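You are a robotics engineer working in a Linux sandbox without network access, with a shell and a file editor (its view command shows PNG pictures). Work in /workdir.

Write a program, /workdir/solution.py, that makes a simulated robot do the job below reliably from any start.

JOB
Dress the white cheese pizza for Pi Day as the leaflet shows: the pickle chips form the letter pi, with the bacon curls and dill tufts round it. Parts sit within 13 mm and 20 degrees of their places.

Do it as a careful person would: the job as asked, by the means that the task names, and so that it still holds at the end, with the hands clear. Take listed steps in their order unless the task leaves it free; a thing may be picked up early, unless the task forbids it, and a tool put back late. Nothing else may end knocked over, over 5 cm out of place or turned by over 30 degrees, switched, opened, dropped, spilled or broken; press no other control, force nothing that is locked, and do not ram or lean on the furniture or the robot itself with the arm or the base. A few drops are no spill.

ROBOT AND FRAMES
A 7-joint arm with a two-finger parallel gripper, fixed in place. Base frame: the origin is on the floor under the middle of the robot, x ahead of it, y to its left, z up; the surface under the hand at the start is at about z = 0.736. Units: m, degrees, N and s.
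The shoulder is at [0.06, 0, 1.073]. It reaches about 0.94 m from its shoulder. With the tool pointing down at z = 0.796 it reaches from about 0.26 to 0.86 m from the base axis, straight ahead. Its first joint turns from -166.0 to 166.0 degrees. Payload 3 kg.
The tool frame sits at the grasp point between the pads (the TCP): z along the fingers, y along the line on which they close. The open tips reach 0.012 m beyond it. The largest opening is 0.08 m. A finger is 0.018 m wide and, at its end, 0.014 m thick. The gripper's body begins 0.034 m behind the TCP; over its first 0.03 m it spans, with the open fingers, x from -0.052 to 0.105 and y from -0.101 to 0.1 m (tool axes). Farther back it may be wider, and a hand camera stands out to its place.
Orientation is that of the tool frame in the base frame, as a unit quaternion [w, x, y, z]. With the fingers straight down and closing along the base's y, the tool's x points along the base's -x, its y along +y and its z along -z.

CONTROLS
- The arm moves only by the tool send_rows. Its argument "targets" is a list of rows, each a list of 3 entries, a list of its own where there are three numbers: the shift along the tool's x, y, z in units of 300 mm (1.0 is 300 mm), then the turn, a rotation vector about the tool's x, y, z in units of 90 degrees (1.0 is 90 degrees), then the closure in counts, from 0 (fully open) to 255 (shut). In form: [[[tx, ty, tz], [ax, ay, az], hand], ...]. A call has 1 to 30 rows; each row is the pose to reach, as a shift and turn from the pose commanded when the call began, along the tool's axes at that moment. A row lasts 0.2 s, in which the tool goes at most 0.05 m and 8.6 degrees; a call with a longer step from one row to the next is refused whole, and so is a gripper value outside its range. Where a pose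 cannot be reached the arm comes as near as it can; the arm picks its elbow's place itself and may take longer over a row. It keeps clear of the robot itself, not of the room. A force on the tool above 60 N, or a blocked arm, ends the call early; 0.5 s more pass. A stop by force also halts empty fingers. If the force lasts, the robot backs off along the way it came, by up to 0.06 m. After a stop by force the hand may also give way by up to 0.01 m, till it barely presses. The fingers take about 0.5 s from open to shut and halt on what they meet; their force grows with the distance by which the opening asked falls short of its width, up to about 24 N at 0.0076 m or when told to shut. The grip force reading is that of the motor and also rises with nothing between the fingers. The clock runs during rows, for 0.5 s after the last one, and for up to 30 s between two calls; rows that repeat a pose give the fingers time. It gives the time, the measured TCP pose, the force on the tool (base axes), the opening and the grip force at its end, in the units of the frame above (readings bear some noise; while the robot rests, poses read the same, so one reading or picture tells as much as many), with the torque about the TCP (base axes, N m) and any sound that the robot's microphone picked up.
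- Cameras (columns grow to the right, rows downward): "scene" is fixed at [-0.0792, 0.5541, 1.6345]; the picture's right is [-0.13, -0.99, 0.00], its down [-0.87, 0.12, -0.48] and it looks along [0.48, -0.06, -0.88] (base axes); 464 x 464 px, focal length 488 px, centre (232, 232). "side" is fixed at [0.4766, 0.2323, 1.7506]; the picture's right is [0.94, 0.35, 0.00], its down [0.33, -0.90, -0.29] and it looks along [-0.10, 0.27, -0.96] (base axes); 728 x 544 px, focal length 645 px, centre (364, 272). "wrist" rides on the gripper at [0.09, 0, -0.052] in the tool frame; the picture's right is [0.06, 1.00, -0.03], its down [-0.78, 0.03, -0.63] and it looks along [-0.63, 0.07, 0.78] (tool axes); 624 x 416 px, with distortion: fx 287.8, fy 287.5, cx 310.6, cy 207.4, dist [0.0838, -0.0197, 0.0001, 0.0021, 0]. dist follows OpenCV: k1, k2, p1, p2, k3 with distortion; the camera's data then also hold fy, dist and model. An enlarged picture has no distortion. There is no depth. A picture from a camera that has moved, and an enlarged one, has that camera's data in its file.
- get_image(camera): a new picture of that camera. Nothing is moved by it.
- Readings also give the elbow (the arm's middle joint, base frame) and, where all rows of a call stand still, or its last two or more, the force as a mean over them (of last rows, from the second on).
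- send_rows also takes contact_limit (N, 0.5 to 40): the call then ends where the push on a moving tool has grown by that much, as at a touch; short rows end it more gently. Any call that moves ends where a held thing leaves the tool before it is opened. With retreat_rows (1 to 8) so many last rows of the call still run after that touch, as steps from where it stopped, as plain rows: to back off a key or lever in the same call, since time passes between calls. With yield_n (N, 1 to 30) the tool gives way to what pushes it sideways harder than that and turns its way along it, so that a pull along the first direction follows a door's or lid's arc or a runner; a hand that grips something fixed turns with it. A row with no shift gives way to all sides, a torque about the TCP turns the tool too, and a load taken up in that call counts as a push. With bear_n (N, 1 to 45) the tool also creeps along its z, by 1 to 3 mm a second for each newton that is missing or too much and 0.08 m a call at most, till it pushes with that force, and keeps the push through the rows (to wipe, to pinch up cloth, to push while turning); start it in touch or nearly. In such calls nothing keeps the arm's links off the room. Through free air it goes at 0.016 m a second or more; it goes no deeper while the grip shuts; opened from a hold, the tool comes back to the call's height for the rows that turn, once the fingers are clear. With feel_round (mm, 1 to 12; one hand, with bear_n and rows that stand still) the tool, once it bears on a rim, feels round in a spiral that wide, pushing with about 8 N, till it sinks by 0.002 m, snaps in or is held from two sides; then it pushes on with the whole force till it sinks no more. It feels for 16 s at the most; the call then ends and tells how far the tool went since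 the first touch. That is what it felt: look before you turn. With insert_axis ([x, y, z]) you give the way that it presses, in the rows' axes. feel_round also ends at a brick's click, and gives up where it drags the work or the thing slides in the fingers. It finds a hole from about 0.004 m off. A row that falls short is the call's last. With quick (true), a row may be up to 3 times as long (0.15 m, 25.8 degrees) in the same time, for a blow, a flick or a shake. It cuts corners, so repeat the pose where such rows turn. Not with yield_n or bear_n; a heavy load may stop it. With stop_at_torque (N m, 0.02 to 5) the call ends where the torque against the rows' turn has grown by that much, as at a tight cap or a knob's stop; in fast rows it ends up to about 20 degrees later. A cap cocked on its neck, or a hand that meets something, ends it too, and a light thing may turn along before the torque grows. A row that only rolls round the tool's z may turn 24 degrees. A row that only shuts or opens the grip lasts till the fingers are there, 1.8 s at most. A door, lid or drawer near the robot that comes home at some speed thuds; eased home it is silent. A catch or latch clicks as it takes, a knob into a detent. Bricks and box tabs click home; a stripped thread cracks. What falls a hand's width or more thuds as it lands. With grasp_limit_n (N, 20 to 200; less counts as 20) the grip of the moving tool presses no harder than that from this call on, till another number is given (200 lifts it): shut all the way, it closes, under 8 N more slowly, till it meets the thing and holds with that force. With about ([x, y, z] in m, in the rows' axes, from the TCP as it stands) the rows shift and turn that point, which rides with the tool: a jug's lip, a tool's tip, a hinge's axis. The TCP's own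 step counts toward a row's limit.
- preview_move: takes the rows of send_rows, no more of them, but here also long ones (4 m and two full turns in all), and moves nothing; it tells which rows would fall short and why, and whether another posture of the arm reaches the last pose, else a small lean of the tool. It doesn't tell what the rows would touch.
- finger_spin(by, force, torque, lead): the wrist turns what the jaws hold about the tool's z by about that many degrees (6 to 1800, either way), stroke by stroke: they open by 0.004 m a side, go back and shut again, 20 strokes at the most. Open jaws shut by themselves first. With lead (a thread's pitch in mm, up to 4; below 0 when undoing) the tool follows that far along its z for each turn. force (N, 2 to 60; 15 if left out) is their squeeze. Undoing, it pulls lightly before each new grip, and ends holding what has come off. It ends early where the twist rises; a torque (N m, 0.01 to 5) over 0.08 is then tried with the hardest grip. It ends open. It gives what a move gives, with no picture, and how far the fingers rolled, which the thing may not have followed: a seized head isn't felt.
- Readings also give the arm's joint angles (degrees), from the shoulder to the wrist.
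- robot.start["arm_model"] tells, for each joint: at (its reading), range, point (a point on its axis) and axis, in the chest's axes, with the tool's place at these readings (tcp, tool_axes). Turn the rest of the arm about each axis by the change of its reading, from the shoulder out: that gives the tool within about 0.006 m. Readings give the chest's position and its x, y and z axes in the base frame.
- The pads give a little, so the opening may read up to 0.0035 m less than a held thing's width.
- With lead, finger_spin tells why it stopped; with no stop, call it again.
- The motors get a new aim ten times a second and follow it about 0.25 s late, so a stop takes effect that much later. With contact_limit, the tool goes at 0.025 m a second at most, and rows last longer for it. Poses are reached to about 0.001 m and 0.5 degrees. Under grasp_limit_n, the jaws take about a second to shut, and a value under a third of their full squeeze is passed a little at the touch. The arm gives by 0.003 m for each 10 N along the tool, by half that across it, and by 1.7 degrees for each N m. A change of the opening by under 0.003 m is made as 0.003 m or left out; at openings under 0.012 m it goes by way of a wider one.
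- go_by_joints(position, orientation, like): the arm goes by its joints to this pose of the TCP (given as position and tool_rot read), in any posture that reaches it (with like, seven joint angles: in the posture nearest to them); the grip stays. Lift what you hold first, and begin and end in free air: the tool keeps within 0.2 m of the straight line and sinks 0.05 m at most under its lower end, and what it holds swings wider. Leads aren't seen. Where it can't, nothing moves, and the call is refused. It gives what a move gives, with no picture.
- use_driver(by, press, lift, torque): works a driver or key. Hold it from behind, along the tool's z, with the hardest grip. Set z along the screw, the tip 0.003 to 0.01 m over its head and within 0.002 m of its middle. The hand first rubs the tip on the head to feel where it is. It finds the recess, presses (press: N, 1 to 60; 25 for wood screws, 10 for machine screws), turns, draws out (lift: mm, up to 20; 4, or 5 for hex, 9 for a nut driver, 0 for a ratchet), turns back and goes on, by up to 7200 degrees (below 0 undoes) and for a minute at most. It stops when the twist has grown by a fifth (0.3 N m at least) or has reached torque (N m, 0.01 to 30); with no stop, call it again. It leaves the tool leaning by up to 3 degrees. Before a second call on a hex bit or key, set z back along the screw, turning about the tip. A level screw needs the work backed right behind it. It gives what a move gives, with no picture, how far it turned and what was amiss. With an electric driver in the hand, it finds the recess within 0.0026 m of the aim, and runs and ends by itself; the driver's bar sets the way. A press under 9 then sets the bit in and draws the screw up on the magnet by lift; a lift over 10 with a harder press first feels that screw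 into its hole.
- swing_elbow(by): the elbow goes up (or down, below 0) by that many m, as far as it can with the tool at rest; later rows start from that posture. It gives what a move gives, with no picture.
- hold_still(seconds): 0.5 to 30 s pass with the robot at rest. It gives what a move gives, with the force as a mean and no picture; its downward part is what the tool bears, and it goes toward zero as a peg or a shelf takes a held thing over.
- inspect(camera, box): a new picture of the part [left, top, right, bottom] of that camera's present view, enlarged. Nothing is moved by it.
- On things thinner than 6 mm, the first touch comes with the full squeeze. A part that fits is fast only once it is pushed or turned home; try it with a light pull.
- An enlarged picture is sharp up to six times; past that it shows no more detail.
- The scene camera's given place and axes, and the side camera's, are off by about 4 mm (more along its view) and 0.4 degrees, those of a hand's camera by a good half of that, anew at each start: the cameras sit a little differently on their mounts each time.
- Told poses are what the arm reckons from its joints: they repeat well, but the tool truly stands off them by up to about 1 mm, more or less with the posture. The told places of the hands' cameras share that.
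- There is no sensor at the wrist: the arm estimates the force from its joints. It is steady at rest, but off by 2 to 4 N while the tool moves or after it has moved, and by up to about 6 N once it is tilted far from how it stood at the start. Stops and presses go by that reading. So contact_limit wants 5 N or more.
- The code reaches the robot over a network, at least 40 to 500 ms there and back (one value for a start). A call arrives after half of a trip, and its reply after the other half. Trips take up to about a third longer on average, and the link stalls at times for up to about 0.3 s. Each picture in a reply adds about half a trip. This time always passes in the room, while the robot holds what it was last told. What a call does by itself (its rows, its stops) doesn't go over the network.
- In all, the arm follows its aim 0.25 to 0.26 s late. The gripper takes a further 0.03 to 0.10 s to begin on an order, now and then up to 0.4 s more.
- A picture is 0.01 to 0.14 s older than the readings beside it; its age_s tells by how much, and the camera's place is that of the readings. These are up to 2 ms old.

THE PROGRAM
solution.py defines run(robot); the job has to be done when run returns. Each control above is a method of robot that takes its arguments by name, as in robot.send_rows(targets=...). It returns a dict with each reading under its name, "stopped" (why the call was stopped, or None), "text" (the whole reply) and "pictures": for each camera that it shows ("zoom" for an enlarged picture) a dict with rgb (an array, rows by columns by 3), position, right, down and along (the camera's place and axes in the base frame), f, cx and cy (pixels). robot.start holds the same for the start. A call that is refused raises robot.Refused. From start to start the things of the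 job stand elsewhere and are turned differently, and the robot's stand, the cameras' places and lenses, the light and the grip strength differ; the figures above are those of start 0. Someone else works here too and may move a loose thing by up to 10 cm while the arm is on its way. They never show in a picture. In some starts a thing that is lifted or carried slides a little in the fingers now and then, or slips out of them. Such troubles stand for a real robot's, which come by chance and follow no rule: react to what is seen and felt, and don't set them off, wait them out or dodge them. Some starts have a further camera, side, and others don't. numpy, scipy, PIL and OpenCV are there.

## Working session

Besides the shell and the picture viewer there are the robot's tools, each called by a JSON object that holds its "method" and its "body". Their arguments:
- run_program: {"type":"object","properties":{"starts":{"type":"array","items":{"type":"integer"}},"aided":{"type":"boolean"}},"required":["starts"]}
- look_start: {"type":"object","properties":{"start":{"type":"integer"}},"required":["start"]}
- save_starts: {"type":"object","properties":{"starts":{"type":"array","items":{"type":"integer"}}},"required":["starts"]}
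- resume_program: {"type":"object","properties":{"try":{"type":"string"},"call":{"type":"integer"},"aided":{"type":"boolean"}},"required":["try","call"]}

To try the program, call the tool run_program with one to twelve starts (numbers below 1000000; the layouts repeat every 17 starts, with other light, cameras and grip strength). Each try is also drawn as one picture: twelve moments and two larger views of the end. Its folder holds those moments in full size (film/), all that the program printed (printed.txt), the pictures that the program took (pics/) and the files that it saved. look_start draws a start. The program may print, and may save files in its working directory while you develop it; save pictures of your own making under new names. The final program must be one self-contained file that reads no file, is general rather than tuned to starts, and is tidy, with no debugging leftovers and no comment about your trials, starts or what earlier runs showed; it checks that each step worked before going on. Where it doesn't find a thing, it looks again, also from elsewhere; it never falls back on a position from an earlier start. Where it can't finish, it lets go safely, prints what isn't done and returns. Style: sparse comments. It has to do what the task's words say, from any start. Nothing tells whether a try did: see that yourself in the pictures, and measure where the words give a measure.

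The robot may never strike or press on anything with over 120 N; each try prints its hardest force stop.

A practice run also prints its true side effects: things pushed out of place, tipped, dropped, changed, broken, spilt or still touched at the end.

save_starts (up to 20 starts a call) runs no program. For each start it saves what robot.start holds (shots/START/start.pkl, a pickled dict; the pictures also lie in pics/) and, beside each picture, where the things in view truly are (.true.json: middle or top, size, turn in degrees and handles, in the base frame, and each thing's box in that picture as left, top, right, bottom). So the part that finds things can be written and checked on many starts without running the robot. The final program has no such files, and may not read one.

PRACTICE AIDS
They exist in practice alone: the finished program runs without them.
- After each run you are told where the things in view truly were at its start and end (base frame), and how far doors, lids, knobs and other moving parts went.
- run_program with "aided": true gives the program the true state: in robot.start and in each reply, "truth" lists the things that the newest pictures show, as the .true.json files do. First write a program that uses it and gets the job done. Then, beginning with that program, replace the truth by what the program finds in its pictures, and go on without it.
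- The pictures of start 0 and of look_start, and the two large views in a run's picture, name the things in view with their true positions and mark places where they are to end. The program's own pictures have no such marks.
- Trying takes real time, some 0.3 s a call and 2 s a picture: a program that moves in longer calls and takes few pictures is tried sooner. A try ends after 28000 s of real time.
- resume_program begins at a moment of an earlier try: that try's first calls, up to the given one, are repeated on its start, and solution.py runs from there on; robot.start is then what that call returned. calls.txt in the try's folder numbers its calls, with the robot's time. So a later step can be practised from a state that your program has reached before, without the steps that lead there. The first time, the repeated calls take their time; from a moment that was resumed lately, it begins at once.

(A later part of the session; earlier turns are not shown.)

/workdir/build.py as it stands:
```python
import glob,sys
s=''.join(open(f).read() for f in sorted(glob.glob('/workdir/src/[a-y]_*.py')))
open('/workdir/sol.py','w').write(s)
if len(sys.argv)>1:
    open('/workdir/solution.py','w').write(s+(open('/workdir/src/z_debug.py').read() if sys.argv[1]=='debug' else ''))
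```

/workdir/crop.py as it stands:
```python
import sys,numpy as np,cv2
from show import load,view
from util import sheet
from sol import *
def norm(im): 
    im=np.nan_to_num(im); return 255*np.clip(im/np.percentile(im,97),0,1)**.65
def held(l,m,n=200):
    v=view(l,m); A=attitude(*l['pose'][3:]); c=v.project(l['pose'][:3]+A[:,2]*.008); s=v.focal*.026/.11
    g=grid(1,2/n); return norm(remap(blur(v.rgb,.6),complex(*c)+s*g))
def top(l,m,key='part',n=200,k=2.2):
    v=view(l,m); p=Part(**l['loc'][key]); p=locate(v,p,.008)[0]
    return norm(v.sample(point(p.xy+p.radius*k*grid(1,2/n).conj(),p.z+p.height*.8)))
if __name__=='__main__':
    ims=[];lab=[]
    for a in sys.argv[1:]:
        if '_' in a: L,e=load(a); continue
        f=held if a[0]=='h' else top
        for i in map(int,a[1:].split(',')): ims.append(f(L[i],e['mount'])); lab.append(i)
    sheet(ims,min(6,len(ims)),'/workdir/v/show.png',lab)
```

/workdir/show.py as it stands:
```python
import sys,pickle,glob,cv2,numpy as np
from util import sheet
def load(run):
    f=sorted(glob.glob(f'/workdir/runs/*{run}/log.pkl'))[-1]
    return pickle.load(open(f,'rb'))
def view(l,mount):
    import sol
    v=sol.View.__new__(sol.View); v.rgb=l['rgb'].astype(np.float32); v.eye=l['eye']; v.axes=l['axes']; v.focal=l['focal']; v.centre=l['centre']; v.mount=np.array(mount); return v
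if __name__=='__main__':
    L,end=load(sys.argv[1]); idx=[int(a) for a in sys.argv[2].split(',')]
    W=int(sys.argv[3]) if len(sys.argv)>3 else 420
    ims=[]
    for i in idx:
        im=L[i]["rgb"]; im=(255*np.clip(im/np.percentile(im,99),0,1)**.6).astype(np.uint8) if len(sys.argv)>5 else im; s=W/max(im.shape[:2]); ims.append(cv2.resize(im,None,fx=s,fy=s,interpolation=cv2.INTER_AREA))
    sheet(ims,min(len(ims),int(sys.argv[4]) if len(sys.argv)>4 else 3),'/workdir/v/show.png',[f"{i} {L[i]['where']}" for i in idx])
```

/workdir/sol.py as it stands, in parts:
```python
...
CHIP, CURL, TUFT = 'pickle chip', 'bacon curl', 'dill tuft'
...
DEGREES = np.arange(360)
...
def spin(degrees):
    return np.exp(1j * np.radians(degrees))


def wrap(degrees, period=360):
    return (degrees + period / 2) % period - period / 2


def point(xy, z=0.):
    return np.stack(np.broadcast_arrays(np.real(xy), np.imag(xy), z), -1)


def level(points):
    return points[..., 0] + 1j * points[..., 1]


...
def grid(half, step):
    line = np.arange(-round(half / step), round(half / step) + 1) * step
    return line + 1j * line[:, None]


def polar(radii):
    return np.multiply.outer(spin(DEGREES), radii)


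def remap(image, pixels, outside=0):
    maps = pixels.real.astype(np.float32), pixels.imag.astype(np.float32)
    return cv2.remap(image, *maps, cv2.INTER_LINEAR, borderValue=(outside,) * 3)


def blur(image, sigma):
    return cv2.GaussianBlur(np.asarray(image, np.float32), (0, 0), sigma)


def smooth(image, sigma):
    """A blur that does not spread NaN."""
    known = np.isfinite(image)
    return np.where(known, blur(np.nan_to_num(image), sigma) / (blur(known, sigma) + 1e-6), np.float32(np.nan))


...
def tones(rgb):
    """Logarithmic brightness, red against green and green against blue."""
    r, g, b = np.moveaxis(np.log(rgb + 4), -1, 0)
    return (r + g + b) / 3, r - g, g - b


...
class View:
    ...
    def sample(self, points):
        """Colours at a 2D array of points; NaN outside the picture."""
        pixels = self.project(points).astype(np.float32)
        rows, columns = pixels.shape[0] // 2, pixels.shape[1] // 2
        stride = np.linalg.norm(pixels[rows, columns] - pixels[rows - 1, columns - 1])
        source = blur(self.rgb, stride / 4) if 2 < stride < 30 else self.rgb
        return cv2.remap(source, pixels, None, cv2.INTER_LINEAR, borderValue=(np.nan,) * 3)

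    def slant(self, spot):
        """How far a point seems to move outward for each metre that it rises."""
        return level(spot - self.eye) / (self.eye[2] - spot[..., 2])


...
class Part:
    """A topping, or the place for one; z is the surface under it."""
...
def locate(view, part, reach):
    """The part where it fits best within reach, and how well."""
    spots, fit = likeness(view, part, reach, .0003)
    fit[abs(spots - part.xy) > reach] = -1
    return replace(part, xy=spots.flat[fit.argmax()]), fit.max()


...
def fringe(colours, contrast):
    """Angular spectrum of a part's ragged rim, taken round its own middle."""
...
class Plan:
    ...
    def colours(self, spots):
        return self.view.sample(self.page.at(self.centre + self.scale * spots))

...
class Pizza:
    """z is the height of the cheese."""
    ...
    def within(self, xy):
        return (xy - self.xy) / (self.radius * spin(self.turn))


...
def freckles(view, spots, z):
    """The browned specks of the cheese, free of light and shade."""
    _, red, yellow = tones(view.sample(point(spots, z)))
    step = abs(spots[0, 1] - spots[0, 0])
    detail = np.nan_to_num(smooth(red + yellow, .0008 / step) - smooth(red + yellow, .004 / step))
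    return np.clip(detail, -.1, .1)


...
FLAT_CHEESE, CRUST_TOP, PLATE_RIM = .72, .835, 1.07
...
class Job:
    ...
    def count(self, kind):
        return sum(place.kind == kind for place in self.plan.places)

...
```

```bash
cd /workdir && cat x3.py && cat t16.py t19.py && python tr.py 033_start37 70 110
```

```text
def tr(robot, xy):
    T = robot.r.inspect(camera='wrist', box=[300, 200, 340, 240])['truth']
    return min(T, key=lambda t: abs(complex(*t['centre'][:2]) - xy))
def body(j, robot):
    arm = j.arm
    for kind, ratio, ds in TRIALS:
        parts = sorted((p for p in j.parts if p.kind == kind), key=lambda p: abs(p.xy))[:4 if kind == CHIP else 2]
        out = []
        for k, d in enumerate(ds):
            part = parts[k % len(parts)]
            if part.turn is None and not j.examine(part): out.append('gone'); continue
            if kind != TUFT: part.turn = tr(robot, part.xy)['yaw'] if abs(level(arm.pose) - part.xy) < .15 else part.turn
            if part.turn is None: out.append('unclear'); continue
            yaw = bearing(part.xy) + 30 + wrap(part.turn + d - bearing(part.xy) - 30, 180)
            arm.hand = closure(2 * part.radius + .008)
            at = grasp_pose(part, yaw, 0); arm.go(j.hover_pose(at))
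            part.xy = locate(j.look_down(part, at)[0], part, .014)[0].xy
            at = grasp_pose(part, yaw, 0); arm.go(backed(at, .013), step=.015)
            if arm.feel(at, .004): arm.go(j.hover_pose(at)); out.append('touch'); continue
            arm.set_hand(closure(ratio * part.radius))
            s = f"d{d}:{arm.reply['width']*1e3-80*(1-arm.hand/255):.1f}/{arm.reply['grip_force']:.0f}"
            arm.go(j.hover_pose(at), step=.01); arm.go(j.hover_pose(at) + [-.04, -.04, 0, 25, 0]); arm.go(j.hover_pose(at))
            s += f">{arm.reply['grip_force']:.0f}"
            if kind != TUFT: s += f" T{tr(robot, part.xy)['tilt']:.0f}"
            arm.go(backed(at, .013), step=.015); arm.feel(backed(at, .0015), .004)
            arm.set_hand(closure(2 * part.radius + .004)); arm.go(j.hover_pose(at), step=.012)
            xy, turn = part.xy, part.turn
            if kind == TUFT: j.examine(part)
            else: t = tr(robot, part.xy); part.turn = t['yaw']; part.xy = complex(*t['centre'][:2])
            out.append(s + f" {abs(part.xy - xy)*1e3:.0f}mm{999 if part.turn is None else wrap(part.turn - turn, SYMMETRY[kind]):+.0f}")
        _say('X', kind[-4:], ratio, '|'.join(out))
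    for kind in SHUT:
        part = min((p for p in j.parts if p.kind == kind), key=lambda p: abs(p.xy)); j.examine(part)
        yaw = bearing(part.xy) + 30 + wrap((part.turn or 0) + (47 if kind == TUFT else 90) - bearing(part.xy) - 30, 180)
        arm.hand = 130; at = grasp_pose(part, yaw, 0); arm.go(j.hover_pose(at)); arm.feel(at, .004); arm.set_hand(255); robot.hold_still(seconds=5)
        _say('X shut', kind, arm.reply['width'], arm.reply['grip_force']); arm.set_hand(130); arm.go(j.hover_pose(at), step=.012)
import util,pickle,numpy as np,sol,glob,os
from sol import *
from show import load,view
M=pickle.load(open('mounts.pkl','rb'));PL=pickle.load(open('plans.pkl','rb'))
def gather(runs):
    S={}
    def add(key,v,p,pl,y):
        g=grid(2,.02); z=p.z+p.height*(.9 if p.kind==CURL else .5)
        S.setdefault(key,[]).append((v.sample(point(p.xy+p.radius*g,z)),pl.fringes[p.kind],y))
    for s in range(17,33):
        D,info=util.getlog(s);t=info['truth'];zb=info['zb'];pl=PL[s]
        R=t[0]['size'][0]/2/.0921
        for l in D['down']:
            v=View(l[1]);v.mount=M[s];X=l[4]
            tr=[x for x in t if np.allclose(x['centre'],X)]
            k=CURL if tr else TUFT
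            p,q=locate(v,Part(k,complex(level(X)),zb,(np.mean([q.radius for q in pl.places if q.kind==k])-.0042)*R),.02)
            if q>.5: add((k,'old'),v,p,pl,tr[0]['yaw'] if tr else None)
    for r in runs:
        L,e=load(r)
        for l in L:
            if l['where']=='examine' and l['loc']['part']['kind']!=CHIP:
                v=view(l,e['mount']); p,q=locate(v,Part(**l['loc']['part']),.012)
                tr=[x for x in l['truth'] or [] if abs(complex(*x['centre'][:2])-p.xy)<.008]
                if q>.5: add((p.kind,r),v,p,PL[17],tr[0]['yaw'] if tr else None)
    pickle.dump(S,open('tops.pkl','wb')); return S
def col(im): return lambda g: remap(im,(g+2+2j)/.02,np.nan)
def test(S,kind,f,verbose=True):
    for k in S:
        if k[0]!=kind: continue
        out=[]
        for im,ref,y in S[k]:
            e,b=f(col(im),ref)
            a=e.argmax();sec=e[abs(wrap(np.arange(360)-a))>15].max()
            out.append((e.max(),sec,b.max(),0 if y is None else wrap(a-y)))
        o=np.array(out); bad=abs(o[:,3])>9
        print(' ',k[1],len(o),'peak',np.percentile(o[:,0],[0,10,50]).round(2),'ratio',np.percentile(o[:,0]/o[:,1],[0,10,50]).round(2),'over mirror',np.percentile(o[:,0]-o[:,2],[0,10,50]).round(2),'bad',bad.sum(),o[bad,0].round(2)[:5],'err',o[~bad,3].mean().round(1),o[~bad,3].std().round(1))
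if __name__=='__main__':
    S=gather(['032_start33','032_start19'])
    for c in ((0,1,1),(0,2,0),(-.3,2,0),(-.3,1.5,.5),(-.6,2,0)):
        print(c); test(S,CURL,lambda C,ref:np.fft.irfft(fringe(C,c)*[ref.conj(),ref],360)*180)
import glob,pickle,numpy as np,sol,os
from sol import *
from show import load,view
RUNS=[f.split('/')[1] for f in sorted(glob.glob('runs/03[23]*/log.pkl'))]
if not os.path.exists('cheese.pkl'):
    D=[]
    for r in RUNS:
        L,e=load(r)
        for i,l in enumerate(L):
            if l['where']=='carry' and l['loc']['goal']['z']>e['board_z']+.01 and l['loc']['goal']['kind']==CHIP:
                g=Part(**l['loc']['goal']); t=[complex(*x['centre'][:2]) for x in l['truth'] if abs(complex(*x['centre'][:2])-g.xy)<.01 and x['centre'][2]<g.z+.01]
                D.append((r,i,{k:l[k] for k in ('rgb','eye','axes','focal','centre')},e['mount'],l['loc']['goal'],t[0] if t else None))
    pickle.dump(D,open('cheese.pkl','wb'))
D=pickle.load(open('cheese.pkl','rb'))
for c,s in (((-.5,-1,1),.0006),((-.5,-2,1),.0006),((-.25,-1,1),.0006),((0,-1,1),.0006),((0,-2,1),.0006),((0,-2.5,1.5),.0006),((-.25,-2.5,1.5),.0006),((-.25,-2.5,1.5),.0009)):
    sol.CONTRAST[CHIP]=c; sol.SOFTNESS[CHIP]=s; P=[];N=[]
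    for r,i,l,m,g,t in D:
        p,f=locate(view(l,m),Part(**g),.012)
        if t is None: N.append(f)
        else: P.append((f,abs(p.xy-t)*1e3))
    P=np.array(P); print(c,s,len(P),'fit',np.percentile(P[:,0],[0,5,50]).round(2),'err',np.percentile(P[:,1],[50,90,97,100]).round(1),'empty',np.percentile(N,[50,95,100]).round(2))
examine  <tuft .519,.544 tNone> @1128s V228:.83/1 V229:.83/1 V230:.83/0
C tuft .519,.543 tNone > .287,.595 c8.7 y60>79 @1136s V231:.79/4 #593feel:TOUCH #595feel:TOUCH PICK-NO CARRY-NO
review  @1152s measure_pizza V233 <pizza 0.5309,0.4606 z0.7737 R0.1422 t332.0> survey parts [13, 3, 3] unknown 3 boards 2
examine  <curl .591,.409 t330> @1174s V240:.86/2
examine  <curl .568,.531 t331> @1178s V241:.82/3
examine  <curl .456,.460 t332> @1181s V242:.80/1
examine  <tuft .521,.545 tNone> @1184s V243:.84/3
examine  <tuft .792,.294 tNone> @1186s V244:.88/4
C tuft .789,.291 t128 > .491,.390 c2.4 y180>24 @1190s V245:.87/2 f6.0 V246:.07/12 V248:.84/2
examine  <tuft .493,.392 tNone> @1218s V249:.89/1
review  @1221s measure_pizza V251 <pizza 0.5306,0.4606 z0.7737 R0.1422 t332.0> survey parts [13, 3, 3] unknown 1 boards 2
examine  <curl .591,.409 t330> @1244s V258:.86/1
examine  <curl .569,.531 t332> @1248s V259:.82/3
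examine  <curl .456,.460 t332> @1251s V260:.80/2
examine  <tuft .521,.545 t325> @1254s V261:.84/3
examine  <tuft .494,.392 t334> @1257s V262:.88/1
examine  <tuft .831,.355 tNone> @1259s V263:.88/5
C tuft .828,.351 t346 > .287,.595 c13.1 y207>251 tilt-18 @1263s V264:.88/0 f6.0 V265:.27/12 V267:.87/1
examine  <tuft .286,.595 tNone> @1290s V268:.89/1
C tuft .286,.596 t28 > .604,.503 c4.7 y75>19 drop4 @1293s V269:.87/1 f6.2 V270:.16/12 V272:.80/7
examine  <tuft .610,.505 tNone> @1321s V273:.87/2
review  @1326s measure_pizza V275 <pizza 0.5309,0.4609 z0.7737 R0.1422 t332.0> survey parts [13, 3, 3] unknown 0 boards 2
examine  <curl .591,.409 t330> @1348s V282:.86/2
examine  <curl .568,.531 t332> @1353s V283:.82/3
examine  <curl .456,.460 t332> @1356s V284:.82/2
examine  <tuft .521,.545 t325> @1360s V285:.84/3 V286:.83/0 V287:.83/0
examine  <tuft .609,.506 t336> @1368s V288:.68/2 V289:.83/1
examine  <tuft .494,.392 t334> @1374s V290:.87/0
let_go  @1377s real 1596s cpu 54s
```

```bash
cd /workdir && python build.py && python crop.py 033_start37 t134,148,149,150,164,225,226,227,243,249,261,263,268,273,285,286,289,290
```

```text
(no output)
```

View /workdir/v/show.png

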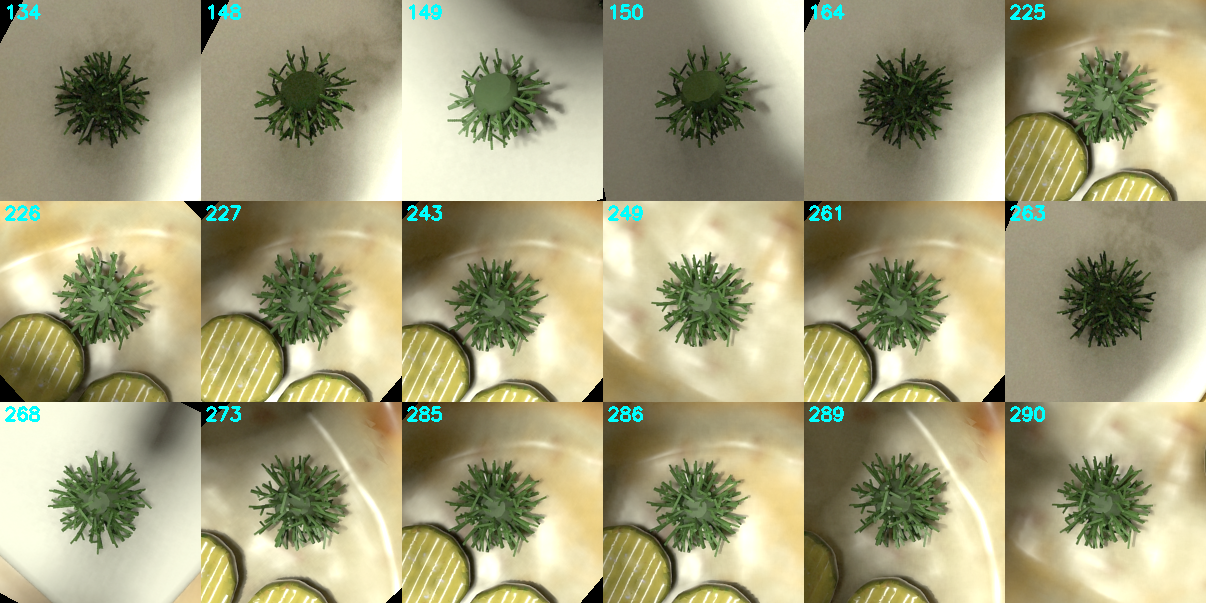

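```bash
cd /workdir && python show.py 033_start37 223,224,271,272,247,248 500 2 g
```

```text
(no output)
```

View /workdir/v/show.png

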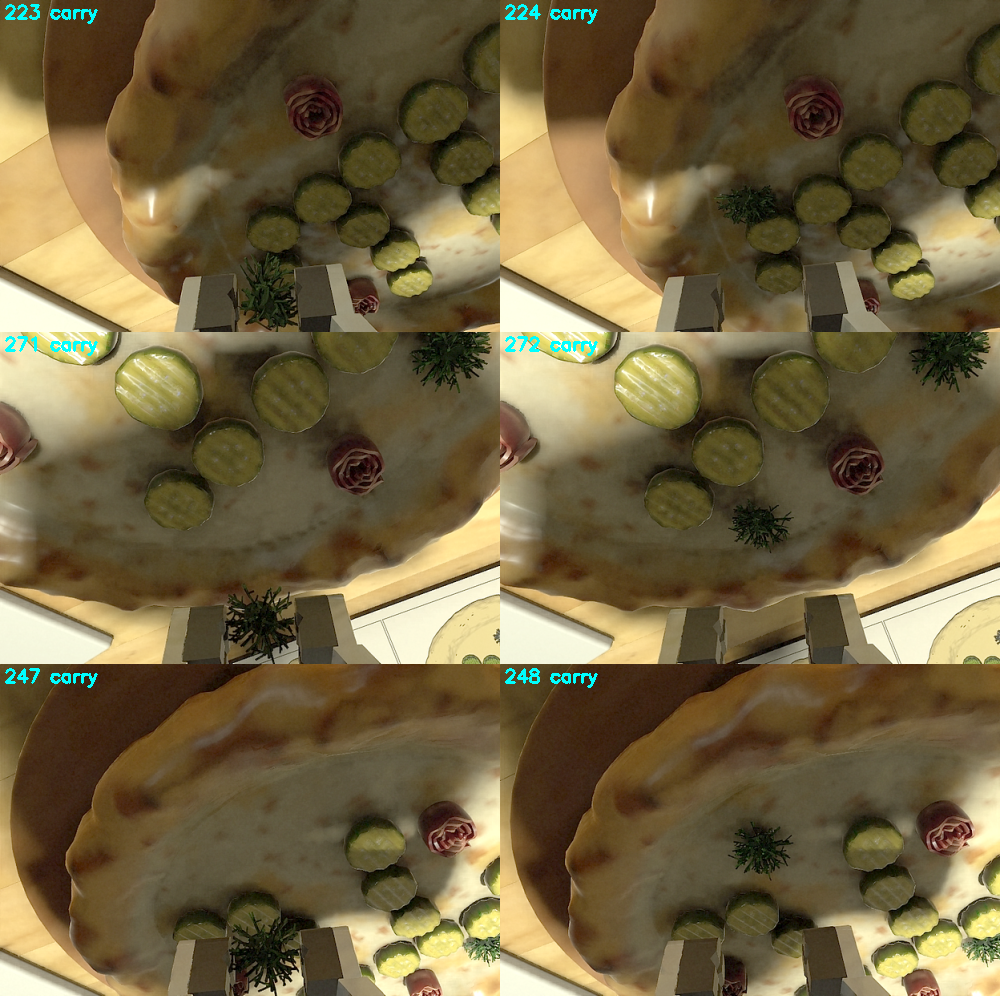

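```bash
cd /workdir && grep -h '^X' runs/03[6789]*/trace.txt | cut -c1-620
```

```text
X chip 0 123.0 1.88:.2/1.1 1.86:-.5/.7 1.83:.0/.3 1.81:.5/.7 1.79:-.0/1.5 1.77:-1.6/1.8 1.75:.3/2.8 V11
X chip 45 75.0 1.99:-.2/.0 1.96:.2/.0 1.94:-.1/1.2 1.92:.2/.2 1.90:.5/.0 1.88:-.1/1.4 1.86:-1.0/8.9 V16
X chip 90 123.0 1.88:-.3/1.0 1.86:.4/.9 1.83:-.3/1.0 1.81:.1/1.1 1.79:-.2/1.9 1.77:.5/1.1 1.75:.3/4.0 V18
X chip 135 75.0 1.99:-.2/.0 1.96:.2/.0 1.94:.5/.2 1.92:-.0/1.2 1.90:-.2/.8 1.88:.1/1.1 1.86:-.8/8.9 V20
X curl 15 348.0 2.10:.0/.1 2.07:.3/.2 2.05:-.2/.0 2.02:.2/.0 1.99:.5/.0 1.97:-.1/1.9 1.94:-.6/1.7 V23
X curl 60 219.0 2.13:-.3/.2 2.10:.0/.1 2.07:.3/.0 2.05:-.1/1.8 2.02:.3/1.4 1.99:.3/3.0 1.97:.3/5.1 V26
X curl 105 348.0 2.10:-.3/.1 2.07:.0/.0 2.05:.3/.0 2.02:-.2/.2 1.99:.1/.5 1.97:-.1/2.8 1.94:-.6/11.1 V28
X curl 150 219.0 2.13:.1/.0 2.10:.4/.0 2.07:-.2/1.0 2.05:.3/.4 2.02:-.0/2.9 1.99:-.7/9.9 V30
X tuft 47 160.0 1.85:-.2/.0 1.82:.2/.1 1.80:.5/.2 1.78:-.2/.7 1.75:.1/.2 1.73:.4/.1 1.70:.8/7.2 V33
X tuft 47 112.0 1.92:-.3/.0 1.90:.0/.1 1.87:.3/.0 1.85:-.2/.0 1.82:.2/.1 1.80:.5/.1 1.78:.3/3.6 V36
X tuft 40 170.0 1.75:-.1/.0 1.73:.2/.2 1.70:.0/3.0 1.68:-.2/.0 1.66:.2/.0 1.63:.5/.0 1.61:-.3/.0 V39
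X tuft 55 125.0 1.92:.2/.2 1.90:-.3/.1 1.87:.0/.0 1.85:.3/.1 1.82:-.3/.1 1.80:-.0/.1 1.78:-1.1/56.2 V42
X ready at call 18
X 12 22.9 23.0/0 23.1/0 23.1/0 23.1/0 23.1/0 23.1/0
X 12 22.3 22.6/2 21.6/8 20.8/36>33 22.2/1 22.4/0 22.4/0
X 12 22.0 22.6/0 22.6/0 22.6/0 22.6/0 22.6/0 22.6/0
X 12 21.6 22.0/3 21.2/9 21.9/3 21.2/9 21.9/3 19.8/34
X 12 21.3 21.0/9 21.7/3 21.0/9 21.7/3 21.0/9 21.7/3
X 12 21.0 21.6/4 21.6/4 21.5/4 21.5/4 19.4/36L 19.2/37
X 12 20.4 21.2/4 21.2/4 21.2/4 21.2/5 21.2/4 21.2/4
X 12 19.5 20.8/7 21.0/6 20.7/7 21.0/6 20.7/8 21.0/6
X 30 22.9 23.0/0 23.0/0 23.0/0 23.0/0 23.0/0 23.0/0
X 30 22.3 22.0/0 22.0/0 22.0/0 22.0/0 22.0/0 22.0/0
X 30 22.0 22.0/0 22.0/0 22.0/0 22.0/0 22.0/0 22.0/0
X 30 21.6 22.0/0 22.0/0 22.0/0 22.0/0 22.0/0 22.0/0
X 30 21.3 21.5/2 21.7/1 21.8/0 20.7/8 21.8/0 20.7/9
X 30 21.0 21.5/3 20.6/8 21.5/4 20.6/9 21.3/4 20.6/10
X 30 20.4 21.3/4 21.2/4 21.2/4 21.2/4 21.2/5 21.2/4
X 30 19.5 20.8/7 21.0/6 20.7/8 21.0/6 20.7/8 21.0/6
X curl 1.7 d0:2.0/18>18 T1 4mm+1|d12:1.7/16>16 T0 2mm+0|d24:1.8/18>18 T1 4mm-1|d36:1.8/18>18 T0 0mm+0|d48:1.8/12>13 T0 3mm+1|d60:2.2/18>18 T1 1mm-1|d72:2.0/12>12 T0 3mm-1|d84:1.8/17>17 T0 1mm+1|d96:1.8/17>16 T0 2mm-9|d108:1.8/14>14 T0 3mm+1|d120:2.0/18>18 T0 0mm+0|d132:2.0/13>12 T0 2mm-1|d144:1.8/17>17 T0 1mm+0|d156:1.8/18>18 T0 2mm+0|d168:1.8/13>13 T0 4mm+0
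X chip 1.86 d0:0.0/0>1 T0 1mm+0|d90:-0.3/1>2 T1 1mm+0|d0:-0.3/0>1 T2 3mm+0|d90:0.0/1>2 T0 2mm+0|d20:-0.1/0>0 T26 3mm+9|d70:0.0/2>2 T1 1mm+2|d110:0.2/1>1 T1 3mm+0|d160:-2.2/2>0 T0 15mm-4|d45:-0.1/1>0 T0 0mm+1|d135:0.0/1>1 T0 2mm-2
X chip 1.76 d0:-1.6/2>2 T9 2mm+0|d90:-0.5/3>3 T1 0mm+0|d0:-1.6/2>2 T9 2mm-1|d90:0.5/2>2 T0 2mm-1|d20:-1.6/2>2 T50 3mm+5|d70:-0.4/5>5 T26 2mm+1|d110:0.5/5>5 T3 2mm-1|d160:-1.6/2>2 T51 6mm-6|d45:-0.0/61>61 T3 1mm+2|d135:0.5/4>4 T2 2mm-2
X chip 1.6 d0:0.6/4>4 T3 2mm+0|d90:-0.1/3>2 T1 1mm+0|d0:0.6/5>4 T4 2mm-1|d90:-0.1/3>2 T0 1mm+2|d20:0.4/4>4 T6 1mm-1|d70:0.1/3>4 T3 2mm-4|d110:-1.8/5>4 T1 2mm+19|d160:-1.3/7>7 T11 2mm-3|d45:2.5/25>25 T7 2mm+3|d135:2.5/24>24 T2 1mm-4
X tuft 1.62 d47:1.5/14>13 3mm+2|d47:1.5/12>12 2mm+0|d41:1.7/13>13 1mm+4|d53:1.5/12>12 5mm-1|d53:1.5/13>14 3mm+0|d41:1.7/19>19 2mm+6
X tuft 1.5 d47:2.8/25>26 2mm+2|d47:2.6/25>25 1mm+0|d41:3.0/25>25 2mm+2|d53:2.8/25>26 3mm+0|d53:3.0/26>26 2mm-3|d41:3.0/26>26 2mm+5
X shut pickle chip 0.0 48.7
X shut dill tuft 0.0223 63.9
```

```bash
cd /workdir && cat > t20.py <<'EOF'
# tuft top views
import glob,pickle,os,sys,numpy as np
from sol import *
from show import load,view
def gather(pat):
    S=[]
    for f in sorted(glob.glob(f'runs/{pat}*/log.pkl')):
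        r=f.split('/')[1]; L,e=load(r)
        for i,l in enumerate(L):
            if l['where']=='examine' and l['loc']['part']['kind']==TUFT:
                v=view(l,e['mount']); p,q=locate(v,Part(**l['loc']['part']),.012)
                if q>.5: S.append((r,i,v.sample(point(p.xy+p.radius*grid(2,.02),p.z+p.height*.5)),p.z>e['board_z']+.01))
    return S
if not os.path.exists('tufts.pkl'): pickle.dump(gather('03[23]'),open('tufts.pkl','wb'))
S=pickle.load(open('tufts.pkl','rb'))
def col(im): return lambda g: remap(im,(g+2+2j)/.02,np.nan)
REF=pickle.load(open('plans.pkl','rb'))[17].fringes[TUFT]
def glyph(C):
    e=np.fft.irfft(fringe(C,(-.3,-1,.8))*REF.conj(),360)*180; return e.argmax(),e.max()
def needles(colours, middle=0, c=(-1,-1,0), lo=.6, hi=1.05, sig=8):
    shade=np.nan_to_num(np.tensordot(c,tones(colours(middle+polar(np.linspace(lo,hi,16)))),1))
    detail=ndimage.gaussian_filter(shade,1,mode=('wrap','nearest'))-ndimage.gaussian_filter1d(shade,sig,0,mode='wrap')
    return np.fft.rfft(detail/(np.linalg.norm(detail)+1e-9),axis=0)
def match(C,ref,**k):
    return np.max([np.fft.irfft((needles(C,m,**k)*ref.conj()).sum(1),360) for m in grid(.12,.03).flat],0)
if __name__=='__main__':
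  import time
  for k in (dict(),dict(sig=16),dict(lo=.5,hi=1.,sig=12),dict(c=(-.3,-1,.8),sig=12)):
    print(k); t0=time.time()
    for r in sorted({s[0] for s in S}):
        T=[s for s in S if s[0]==r]; C=col(T[0][2]); t,g=glyph(C)
        ref=needles(lambda s:C(s*spin(t)),**k); out=[]
        for _,i,im,ch in T[1:]:
            e=match(col(im),ref,**k); a=e.argmax(); sec=e[abs(wrap(DEGREES-a))>15].max(); tg,gg=glyph(col(im))
            out.append(f"{i}{'c' if ch else ''}:{e.max()*100:.0f}/{sec*100:.0f}"+(f"({wrap(a-tg):.0f},{gg*100:.0f})" if not k else ''))
        print(' ',r[-2:],f'{g:.2f}',' '.join(out[:22 if not k else 8]))
    print(time.time()-t0,len(S))
EOF
python t20.py
```

```text
{}
  33 0.67 119c:62/43(4,45) 120:80/51(2,49) 121:74/54(0,66) 126c:72/53(0,69) 127:74/54(0,73) 132c:75/52(0,67) 150c:66/52(0,68) 151c:65/53(0,69) 152c:66/44(0,60)
  34 0.77 134c:75/54(82,46) 135c:70/50(0,52) 136:86/56(1,74) 151c:75/52(-3,45) 152c:77/52(-4,41) 153c:77/50(0,56) 154c:74/49(0,49) 155c:76/53(81,40) 156c:76/53(-2,47) 161:81/53(0,63) 194c:83/56(1,69) 199c:84/59(0,68) 211c:80/57(0,64) 212c:77/51(1,70) 213:82/59(0,71) 218:82/53(1,65) 223c:51/40(-1,57) 235c:83/58(0,63) 236c:75/53(1,70) 237c:51/41(-1,60)
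  35 0.66 270c:76/58(-1,68) 271:77/58(0,64) 295c:74/59(-1,65) 296:78/57(-1,77) 301c:78/58(0,62) 321c:78/61(0,63) 322c:79/56(-1,67) 342c:75/59(0,63) 343c:73/58(0,63) 363c:74/58(0,63) 364c:75/58(0,59) 384c:76/59(0,63) 385c:72/60(-1,65) 405c:77/58(0,63) 406c:75/60(-1,65) 426c:80/59(0,63) 427c:73/60(0,61) 447c:79/59(0,63) 448c:75/59(-1,64) 468c:78/59(-1,63) 469c:73/60(-1,66) 489c:81/57(0,64)
  37 0.73 148:30/28(-177,34) 149:26/26(34,31) 150:27/25(-176,36) 164:79/49(1,69) 225c:30/23(2,40) 226c:29/23(-139,38) 227c:31/25(1,47) 228c:31/25(132,34) 229c:29/25(-137,36) 230c:29/24(-137,37) 243c:63/36(0,56) 244:77/57(0,71) 249c:64/51(0,69) 261c:65/38(-1,51) 262c:65/60(1,65) 263:77/58(0,71) 268:71/52(1,68) 273c:50/43(0,58) 285c:65/38(0,52) 286c:64/38(-1,53) 287c:59/32(82,45) 288c:45/40(-3,44)
  38 0.72 140c:77/58(-1,69) 141:68/60(0,66) 146c:27/25(77,45) 147c:72/55(1,47) 148c:23/23(-127,53) 149:77/59(0,70) 154c:75/59(-1,65) 166c:77/54(-1,66) 167c:78/58(-1,64) 168c:25/22(-164,50)
  39 0.72 119c:70/47(-1,64) 120:81/56(0,68) 135c:73/50(-1,68) 140c:72/52(0,71) 141:77/56(-1,74) 146c:72/52(-1,66) 158c:70/50(0,73) 159c:74/49(-1,68) 160c:70/51(-1,67)
2.75540828704834 113
{'sig': 16}
  33 0.67 119c:65/40 120:80/50 121:75/51 126c:74/51 127:76/52 132c:76/52 150c:68/53 151c:67/52
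  34 0.77 134c:75/49 135c:71/45 136:87/53 151c:76/47 152c:76/47 153c:76/46 154c:73/44 155c:75/49
  35 0.66 270c:77/57 271:78/57 295c:75/58 296:80/54 301c:80/56 321c:79/58 322c:80/55 342c:77/56
  37 0.73 148:29/28 149:26/24 150:27/27 164:80/46 225c:39/23 226c:37/23 227c:39/25 228c:39/24
  38 0.72 140c:78/55 141:70/56 146c:23/23 147c:72/49 148c:21/20 149:78/56 154c:77/57 166c:79/51
  39 0.72 119c:72/44 120:79/54 135c:75/47 140c:74/47 141:78/52 146c:73/52 158c:73/46 159c:75/44
3.471585512161255 113
{'lo': 0.5, 'hi': 1.0, 'sig': 12}
  33 0.67 119c:60/40 120:77/49 121:71/52 126c:68/49 127:72/54 132c:71/50 150c:61/50 151c:61/49
  34 0.77 134c:70/46 135c:67/43 136:85/53 151c:72/46 152c:73/47 153c:73/45 154c:70/44 155c:72/47
  35 0.66 270c:73/55 271:75/58 295c:72/54 296:76/56 301c:75/56 321c:75/59 322c:77/53 342c:72/56
  37 0.73 148:28/27 149:24/23 150:26/25 164:77/48 225c:34/22 226c:33/23 227c:35/24 228c:35/24
  38 0.72 140c:74/55 141:66/56 146c:25/22 147c:70/48 148c:22/20 149:74/56 154c:72/56 166c:75/50
  39 0.72 119c:67/42 120:78/53 135c:70/43 140c:70/45 141:76/52 146c:67/50 158c:68/46 159c:71/42
3.175725221633911 113
{'c': (-0.3, -1, 0.8), 'sig': 12}
  33 0.67 119c:70/47 120:71/44 121:75/54 126c:76/56 127:69/47 132c:83/55 150c:72/56 151c:72/56
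  34 0.77 134c:71/50 135c:68/50 136:85/50 151c:72/52 152c:74/53 153c:75/48 154c:72/43 155c:71/51
  35 0.66 270c:83/59 271:76/53 295c:82/60 296:78/54 301c:84/59 321c:84/61 322c:86/57 342c:81/58
  37 0.73 148:27/26 149:26/25 150:27/27 164:71/49 225c:30/26 226c:29/28 227c:29/28 228c:30/25
  38 0.72 140c:81/59 141:73/61 146c:27/25 147c:70/50 148c:24/21 149:79/58 154c:77/59 166c:81/54
  39 0.72 119c:74/52 120:82/54 135c:78/50 140c:79/53 141:80/54 146c:79/57 158c:75/53 159c:78/49
3.0972025394439697 113
```

```bash
cd /workdir && python crop.py 033_start38 t141,146,147,148,168 033_start37 t225,243,262,273,288 033_start34 t223,237
```

```text
(no output)
```

View /workdir/v/show.png

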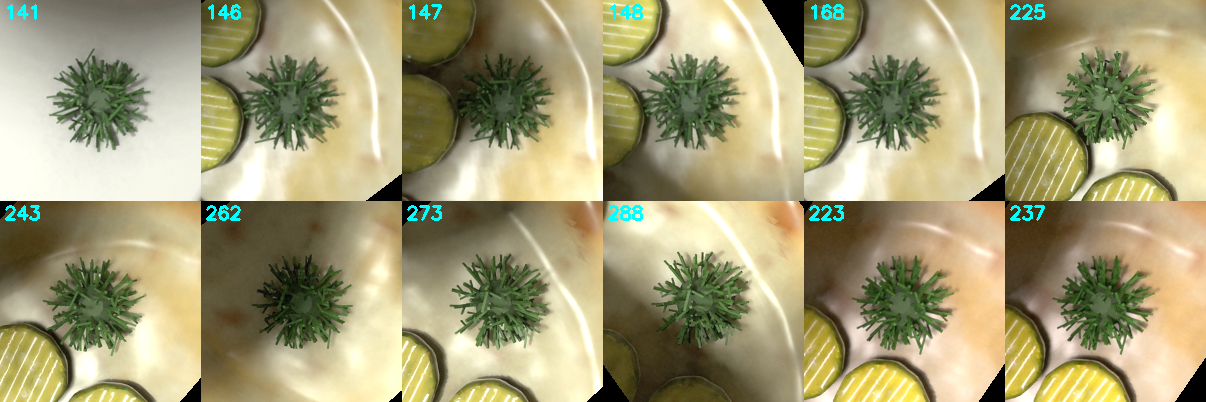

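```bash
cd /workdir && cat > t21.py <<'EOF'
from t20 import *
import time
def needles(colours,half,c=(-.5,-1,.4),s=4,n=.1):
    shade=np.tensordot(c,tones(colours(grid(half,.03))),1)
    detail=np.nan_to_num(smooth(shade,.7)-smooth(shade,s))
    return detail/(blur(abs(detail),6)+n)
def pattern(colours,lo=.55,**k):
    d=needles(colours,1.2,**k); g=grid(1.2,.03); r=abs(g)
    ring=remap(d,(polar(np.arange(60)*.03)+1.2+1.2j)/.03)
    ring=ndimage.gaussian_filter1d(ring,25,0,mode='wrap')
    d=(d-remap(ring,r/.03+1j*(np.angle(g,deg=True)%359)))*((r>lo)&(r<1.08))
    return (d/np.linalg.norm(d)).astype(np.float32)
def match(colours,pat,lo=None,**k):
    d=needles(colours,1.5,**k); g=grid(1.2,.03)
    return np.array([cv2.matchTemplate(d,remap(pat,(g*spin(-t)+1.2+1.2j)/.03),cv2.TM_CCORR_NORMED).max() for t in DEGREES])
for k in (dict(),dict(n=.03),dict(s=2.5,n=.03),dict(c=(-1,-1,0),s=2.5,n=.03),dict(s=2.5,n=.03,lo=0)):
    t0=time.time(); P=[];N=[]
    for r in sorted({s[0] for s in S}):
        T=[s for s in S if s[0]==r][:23]; C=col(T[0][2]); t,g=glyph(C)
        pat=pattern(lambda s:C(s*spin(t)),**k)
        for _,i,im,ch in T[1:]:
            e=match(col(im),pat,**k); a=e.argmax(); sec=e[abs(wrap(DEGREES-a))>15].max()
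            (N if r[-2:]=='37' and (147<i<151 or 224<i<231) else P).append((e.max(),e.max()/sec))
    P=np.array(P);N=np.array(N)
    print(k,'peak',np.percentile(P[:,0],[0,5,50]).round(2),'ratio',np.percentile(P[:,1],[0,5,50]).round(2),'flipped',N[:3].round(2).T.tolist(),'lean',N[3:6].round(2).T.tolist(),f'{time.time()-t0:.0f}s')
EOF
python t21.py
```

```text
{} peak [0.4  0.54 0.68] ratio [1.22 1.28 1.54] flipped [[0.20999999344348907, 0.1899999976158142, 0.20999999344348907], [1.0499999523162842, 1.0499999523162842, 1.0199999809265137]] lean [[0.2800000011920929, 0.27000001072883606, 0.2800000011920929], [1.5, 1.3899999856948853, 1.409999966621399]] 16s
{'n': 0.03} peak [0.39 0.53 0.66] ratio [1.22 1.28 1.54] flipped [[0.20000000298023224, 0.1899999976158142, 0.20999999344348907], [1.0499999523162842, 1.0499999523162842, 1.059999942779541]] lean [[0.27000001072883606, 0.25999999046325684, 0.27000001072883606], [1.5099999904632568, 1.399999976158142, 1.4299999475479126]] 16s
{'s': 2.5, 'n': 0.03} peak [0.35 0.53 0.68] ratio [1.18 1.25 1.51] flipped [[0.1899999976158142, 0.1899999976158142, 0.1899999976158142], [1.059999942779541, 1.0399999618530273, 1.0099999904632568]] lean [[0.2199999988079071, 0.20999999344348907, 0.23000000417232513], [1.190000057220459, 1.1699999570846558, 1.2400000095367432]] 16s
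{'c': (-1, -1, 0), 's': 2.5, 'n': 0.03} peak [0.32 0.49 0.64] ratio [1.21 1.32 1.53] flipped [[0.1899999976158142, 0.1899999976158142, 0.20000000298023224], [1.0, 1.0199999809265137, 1.1200000047683716]] lean [[0.20999999344348907, 0.20999999344348907, 0.23000000417232513], [1.2699999809265137, 1.2599999904632568, 1.3300000429153442]] 16s
{'s': 2.5, 'n': 0.03, 'lo': 0} peak [0.35 0.52 0.68] ratio [1.16 1.27 1.53] flipped [[0.1899999976158142, 0.18000000715255737, 0.18000000715255737], [1.090000033378601, 1.0499999523162842, 1.0]] lean [[0.20999999344348907, 0.20000000298023224, 0.20999999344348907], [1.149999976158142, 1.1399999856948853, 1.1799999475479126]] 16s
```

```bash
cd /workdir && cat > t22.py <<'EOF'
import glob,pickle,os,sys,numpy as np
from sol import *
from show import load,view
if not os.path.exists('stay.pkl'):
    D=[]
    for f in sorted(glob.glob('runs/03[23]*/log.pkl')):
        r=f.split('/')[1]; L,e=load(r); pz=Pizza(**e['pizza']); parts=[]; n=0
        K=lambda l:{k:l[k] for k in ('rgb','eye','axes','focal','centre')}
        for i,l in enumerate(L):
            if l['where']=='survey' and L[i-1]['where']=='measure_pizza': ref=K(l); top=K(L[i-1])
            if l['where']=='carry' and abs(pz.within(l['loc']['goal']['xy']))<1:
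                g=l['loc']['goal']
                if l['held']: D.append((r,i,ref,top,K(l),e['mount'],e['pizza'],list(parts),g))
                else: parts.append(g)
    pickle.dump(D,open('stay.pkl','wb'))
D=pickle.load(open('stay.pkl','rb'))
def stayed(before,pizza,view,xy,parts,half=.04,both=False,clip=.1,flat=FLAT_CHEESE,norm=0,inward=0,shift=0):
    xy=xy+inward*np.sign(level(view.eye)-xy)
    around,spots,shifts=xy+grid(half+.024,.0008),xy+grid(half,.0008),abs(grid(.024,.0008))
    bare=abs(pizza.within(spots))<flat
    for part in parts:
        for v in (view,before) if both else (view,):
            bare&=abs(spots-part.xy-v.slant(part.middle)*part.height/2)>part.radius+.008
    def F(v,s):
        d=np.clip(freckles(v,s,pizza.z),-clip,clip)
        return d/(blur(abs(d),8)+norm) if norm else d
    known=F(before,around+shift)*(abs(pizza.within(around+shift))<flat)
    fit=np.nan_to_num(cv2.matchTemplate(known,F(view,spots),cv2.TM_CCORR_NORMED,mask=bare.astype(np.float32)),posinf=0)
    return fit[shifts<.004].max(),fit[shifts>.006].max()
if __name__=='__main__':
  for top,k in ((0,{}),(0,dict(both=1)),(0,dict(both=1,norm=.02)),(0,dict(both=1,norm=.02,half=.064)),(1,dict(both=1,norm=.02,half=.064)),(0,dict(both=1,norm=.02,half=.064,flat=.68)),(0,dict(both=1,half=.064))):
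    R=[];M=[]
    for r,i,ref,tp,l,m,pz,parts,g in D:
        a=(view(tp if top else ref,m),Pizza(**pz),view(l,m),g['xy'],[Part(**p) for p in parts])
        R.append(stayed(*a,**k))
        if i%3==0: M.append(stayed(*a,shift=.04*spin(i*50),**k))
    R=np.array(R);M=np.array(M)
    print(top,k,len(R),'fit',np.percentile(R[:,0],[0,3,10,50]).round(2),'ratio',np.percentile(R[:,0]/R[:,1],[0,3,10,50]).round(2),'moved',np.percentile(M[:,0],[50,95,100]).round(2),np.percentile(M[:,0]/M[:,1],[50,95,100]).round(2))
EOF
python t22.py
```

```text
0 {} 162 fit [0.02 0.13 0.46 0.81] ratio [0.07 0.51 1.54 2.7 ] moved [0.09 0.18 0.25] [0.46 0.91 1.  ]
0 {'both': 1} 162 fit [0.27 0.41 0.52 0.83] ratio [1.   1.42 1.75 2.68] moved [0.11 0.18 0.21] [0.46 0.86 1.16]
0 {'both': 1, 'norm': 0.02} 162 fit [0.19 0.37 0.51 0.83] ratio [0.74 1.38 1.81 2.77] moved [0.1  0.18 0.22] [0.48 0.94 1.27]
0 {'both': 1, 'norm': 0.02, 'half': 0.064} 162 fit [0.43 0.53 0.61 0.78] ratio [1.45 1.75 2.2  2.96] moved [0.07 0.13 0.17] [0.51 1.01 1.07]
1 {'both': 1, 'norm': 0.02, 'half': 0.064} 162 fit [0.18 0.33 0.38 0.58] ratio [0.82 1.3  1.59 2.44] moved [0.07 0.16 0.2 ] [0.52 0.97 1.1 ]
0 {'both': 1, 'norm': 0.02, 'half': 0.064, 'flat': 0.68} 162 fit [0.47 0.52 0.62 0.79] ratio [1.43 1.71 2.02 2.85] moved [0.07 0.14 0.23] [0.47 1.01 1.05]
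0 {'both': 1, 'half': 0.064} 162 fit [0.44 0.54 0.59 0.77] ratio [1.49 1.71 2.02 2.83] moved [0.08 0.13 0.19] [0.48 0.99 1.17]
```

```bash
cd /workdir && python - <<'EOF'
import re,glob,numpy as np
for f in sorted(glob.glob('runs/03[23]*/trace.txt')):
    t=open(f).read()
    q=np.array([list(map(int,m.split())) for m in re.findall(r'set_hand.* q\[(.*?)\]',t)])
    print(f[5:16],q.min(0),q.max(0),'refused',t.count('REFUSED'),'odd',set(re.sub(r'[\d.]+','#',m)[:110] for m in re.findall(r"ODD \['(.*)",t) if 'force on the tool changed' not in m and 'left the tool' not in m))
EOF
grep -h "left the tool" runs/033_start35/trace.txt | cut -c1-260; cat runs/033_start35/printed.txt
```

```text
032_start19 [   1   33  -16   47  -60   27 -172] [ 64  77  50 120  37  64  51] refused 0 odd set()
032_start33 [   1   35   -7   53  -37   19 -159] [ 79  71  30 119   7  54  46] refused 0 odd set()
033_start34 [  19   39  -15   53  -37   25 -150] [ 83  71  32 112  17  57  51] refused 0 odd set()
033_start35 [  11   33  -34   49  -59   28 -163] [ 89  72  52 121  38  61  65] refused 1 odd set()
033_start37 [   7   33  -14   46  -48    8 -174] [ 84  77  33 119  14  59  70] refused 0 odd set()
033_start38 [  28   32  -46   45  -32    9 -170] [ 91  77  16 121  46  59  64] refused 0 odd set()
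033_start39 [  11   38  -17   45  -54    2 -159] [ 82  77  26 118  20  62  56] refused 0 odd set()
033_start40 [  31   33  -29   67  -23   25 -114] [ 83  61  19 122  36  52  26] refused 0 odd set()
    #269 set_hand w20.1/20.1 f0.0 F[1. 2. 0.] q[ 50  45 -28 106  33  37 -47] ODD ['stopped in row 7: the held thing left the tool; the commanded pose is now the measured one']
    #384 set_hand w17.1/17.9 f15.3 F[ 2.  2. -1.] q[ 52  46 -29 106  35  37 -24] ODD ['stopped in row 7: the held thing left the tool; the commanded pose is now the measured one']
    #686 go w19.8/20.1 f0.1 F[ 1.  0. -0.] q[ 52  36 -26 110  24  39   3] ODD ['stopped in row 5: the held thing left the tool; the commanded pose is now the measured one']
Stopped, as some parts could not be put right. Not done: 1 x dill tuft.
```

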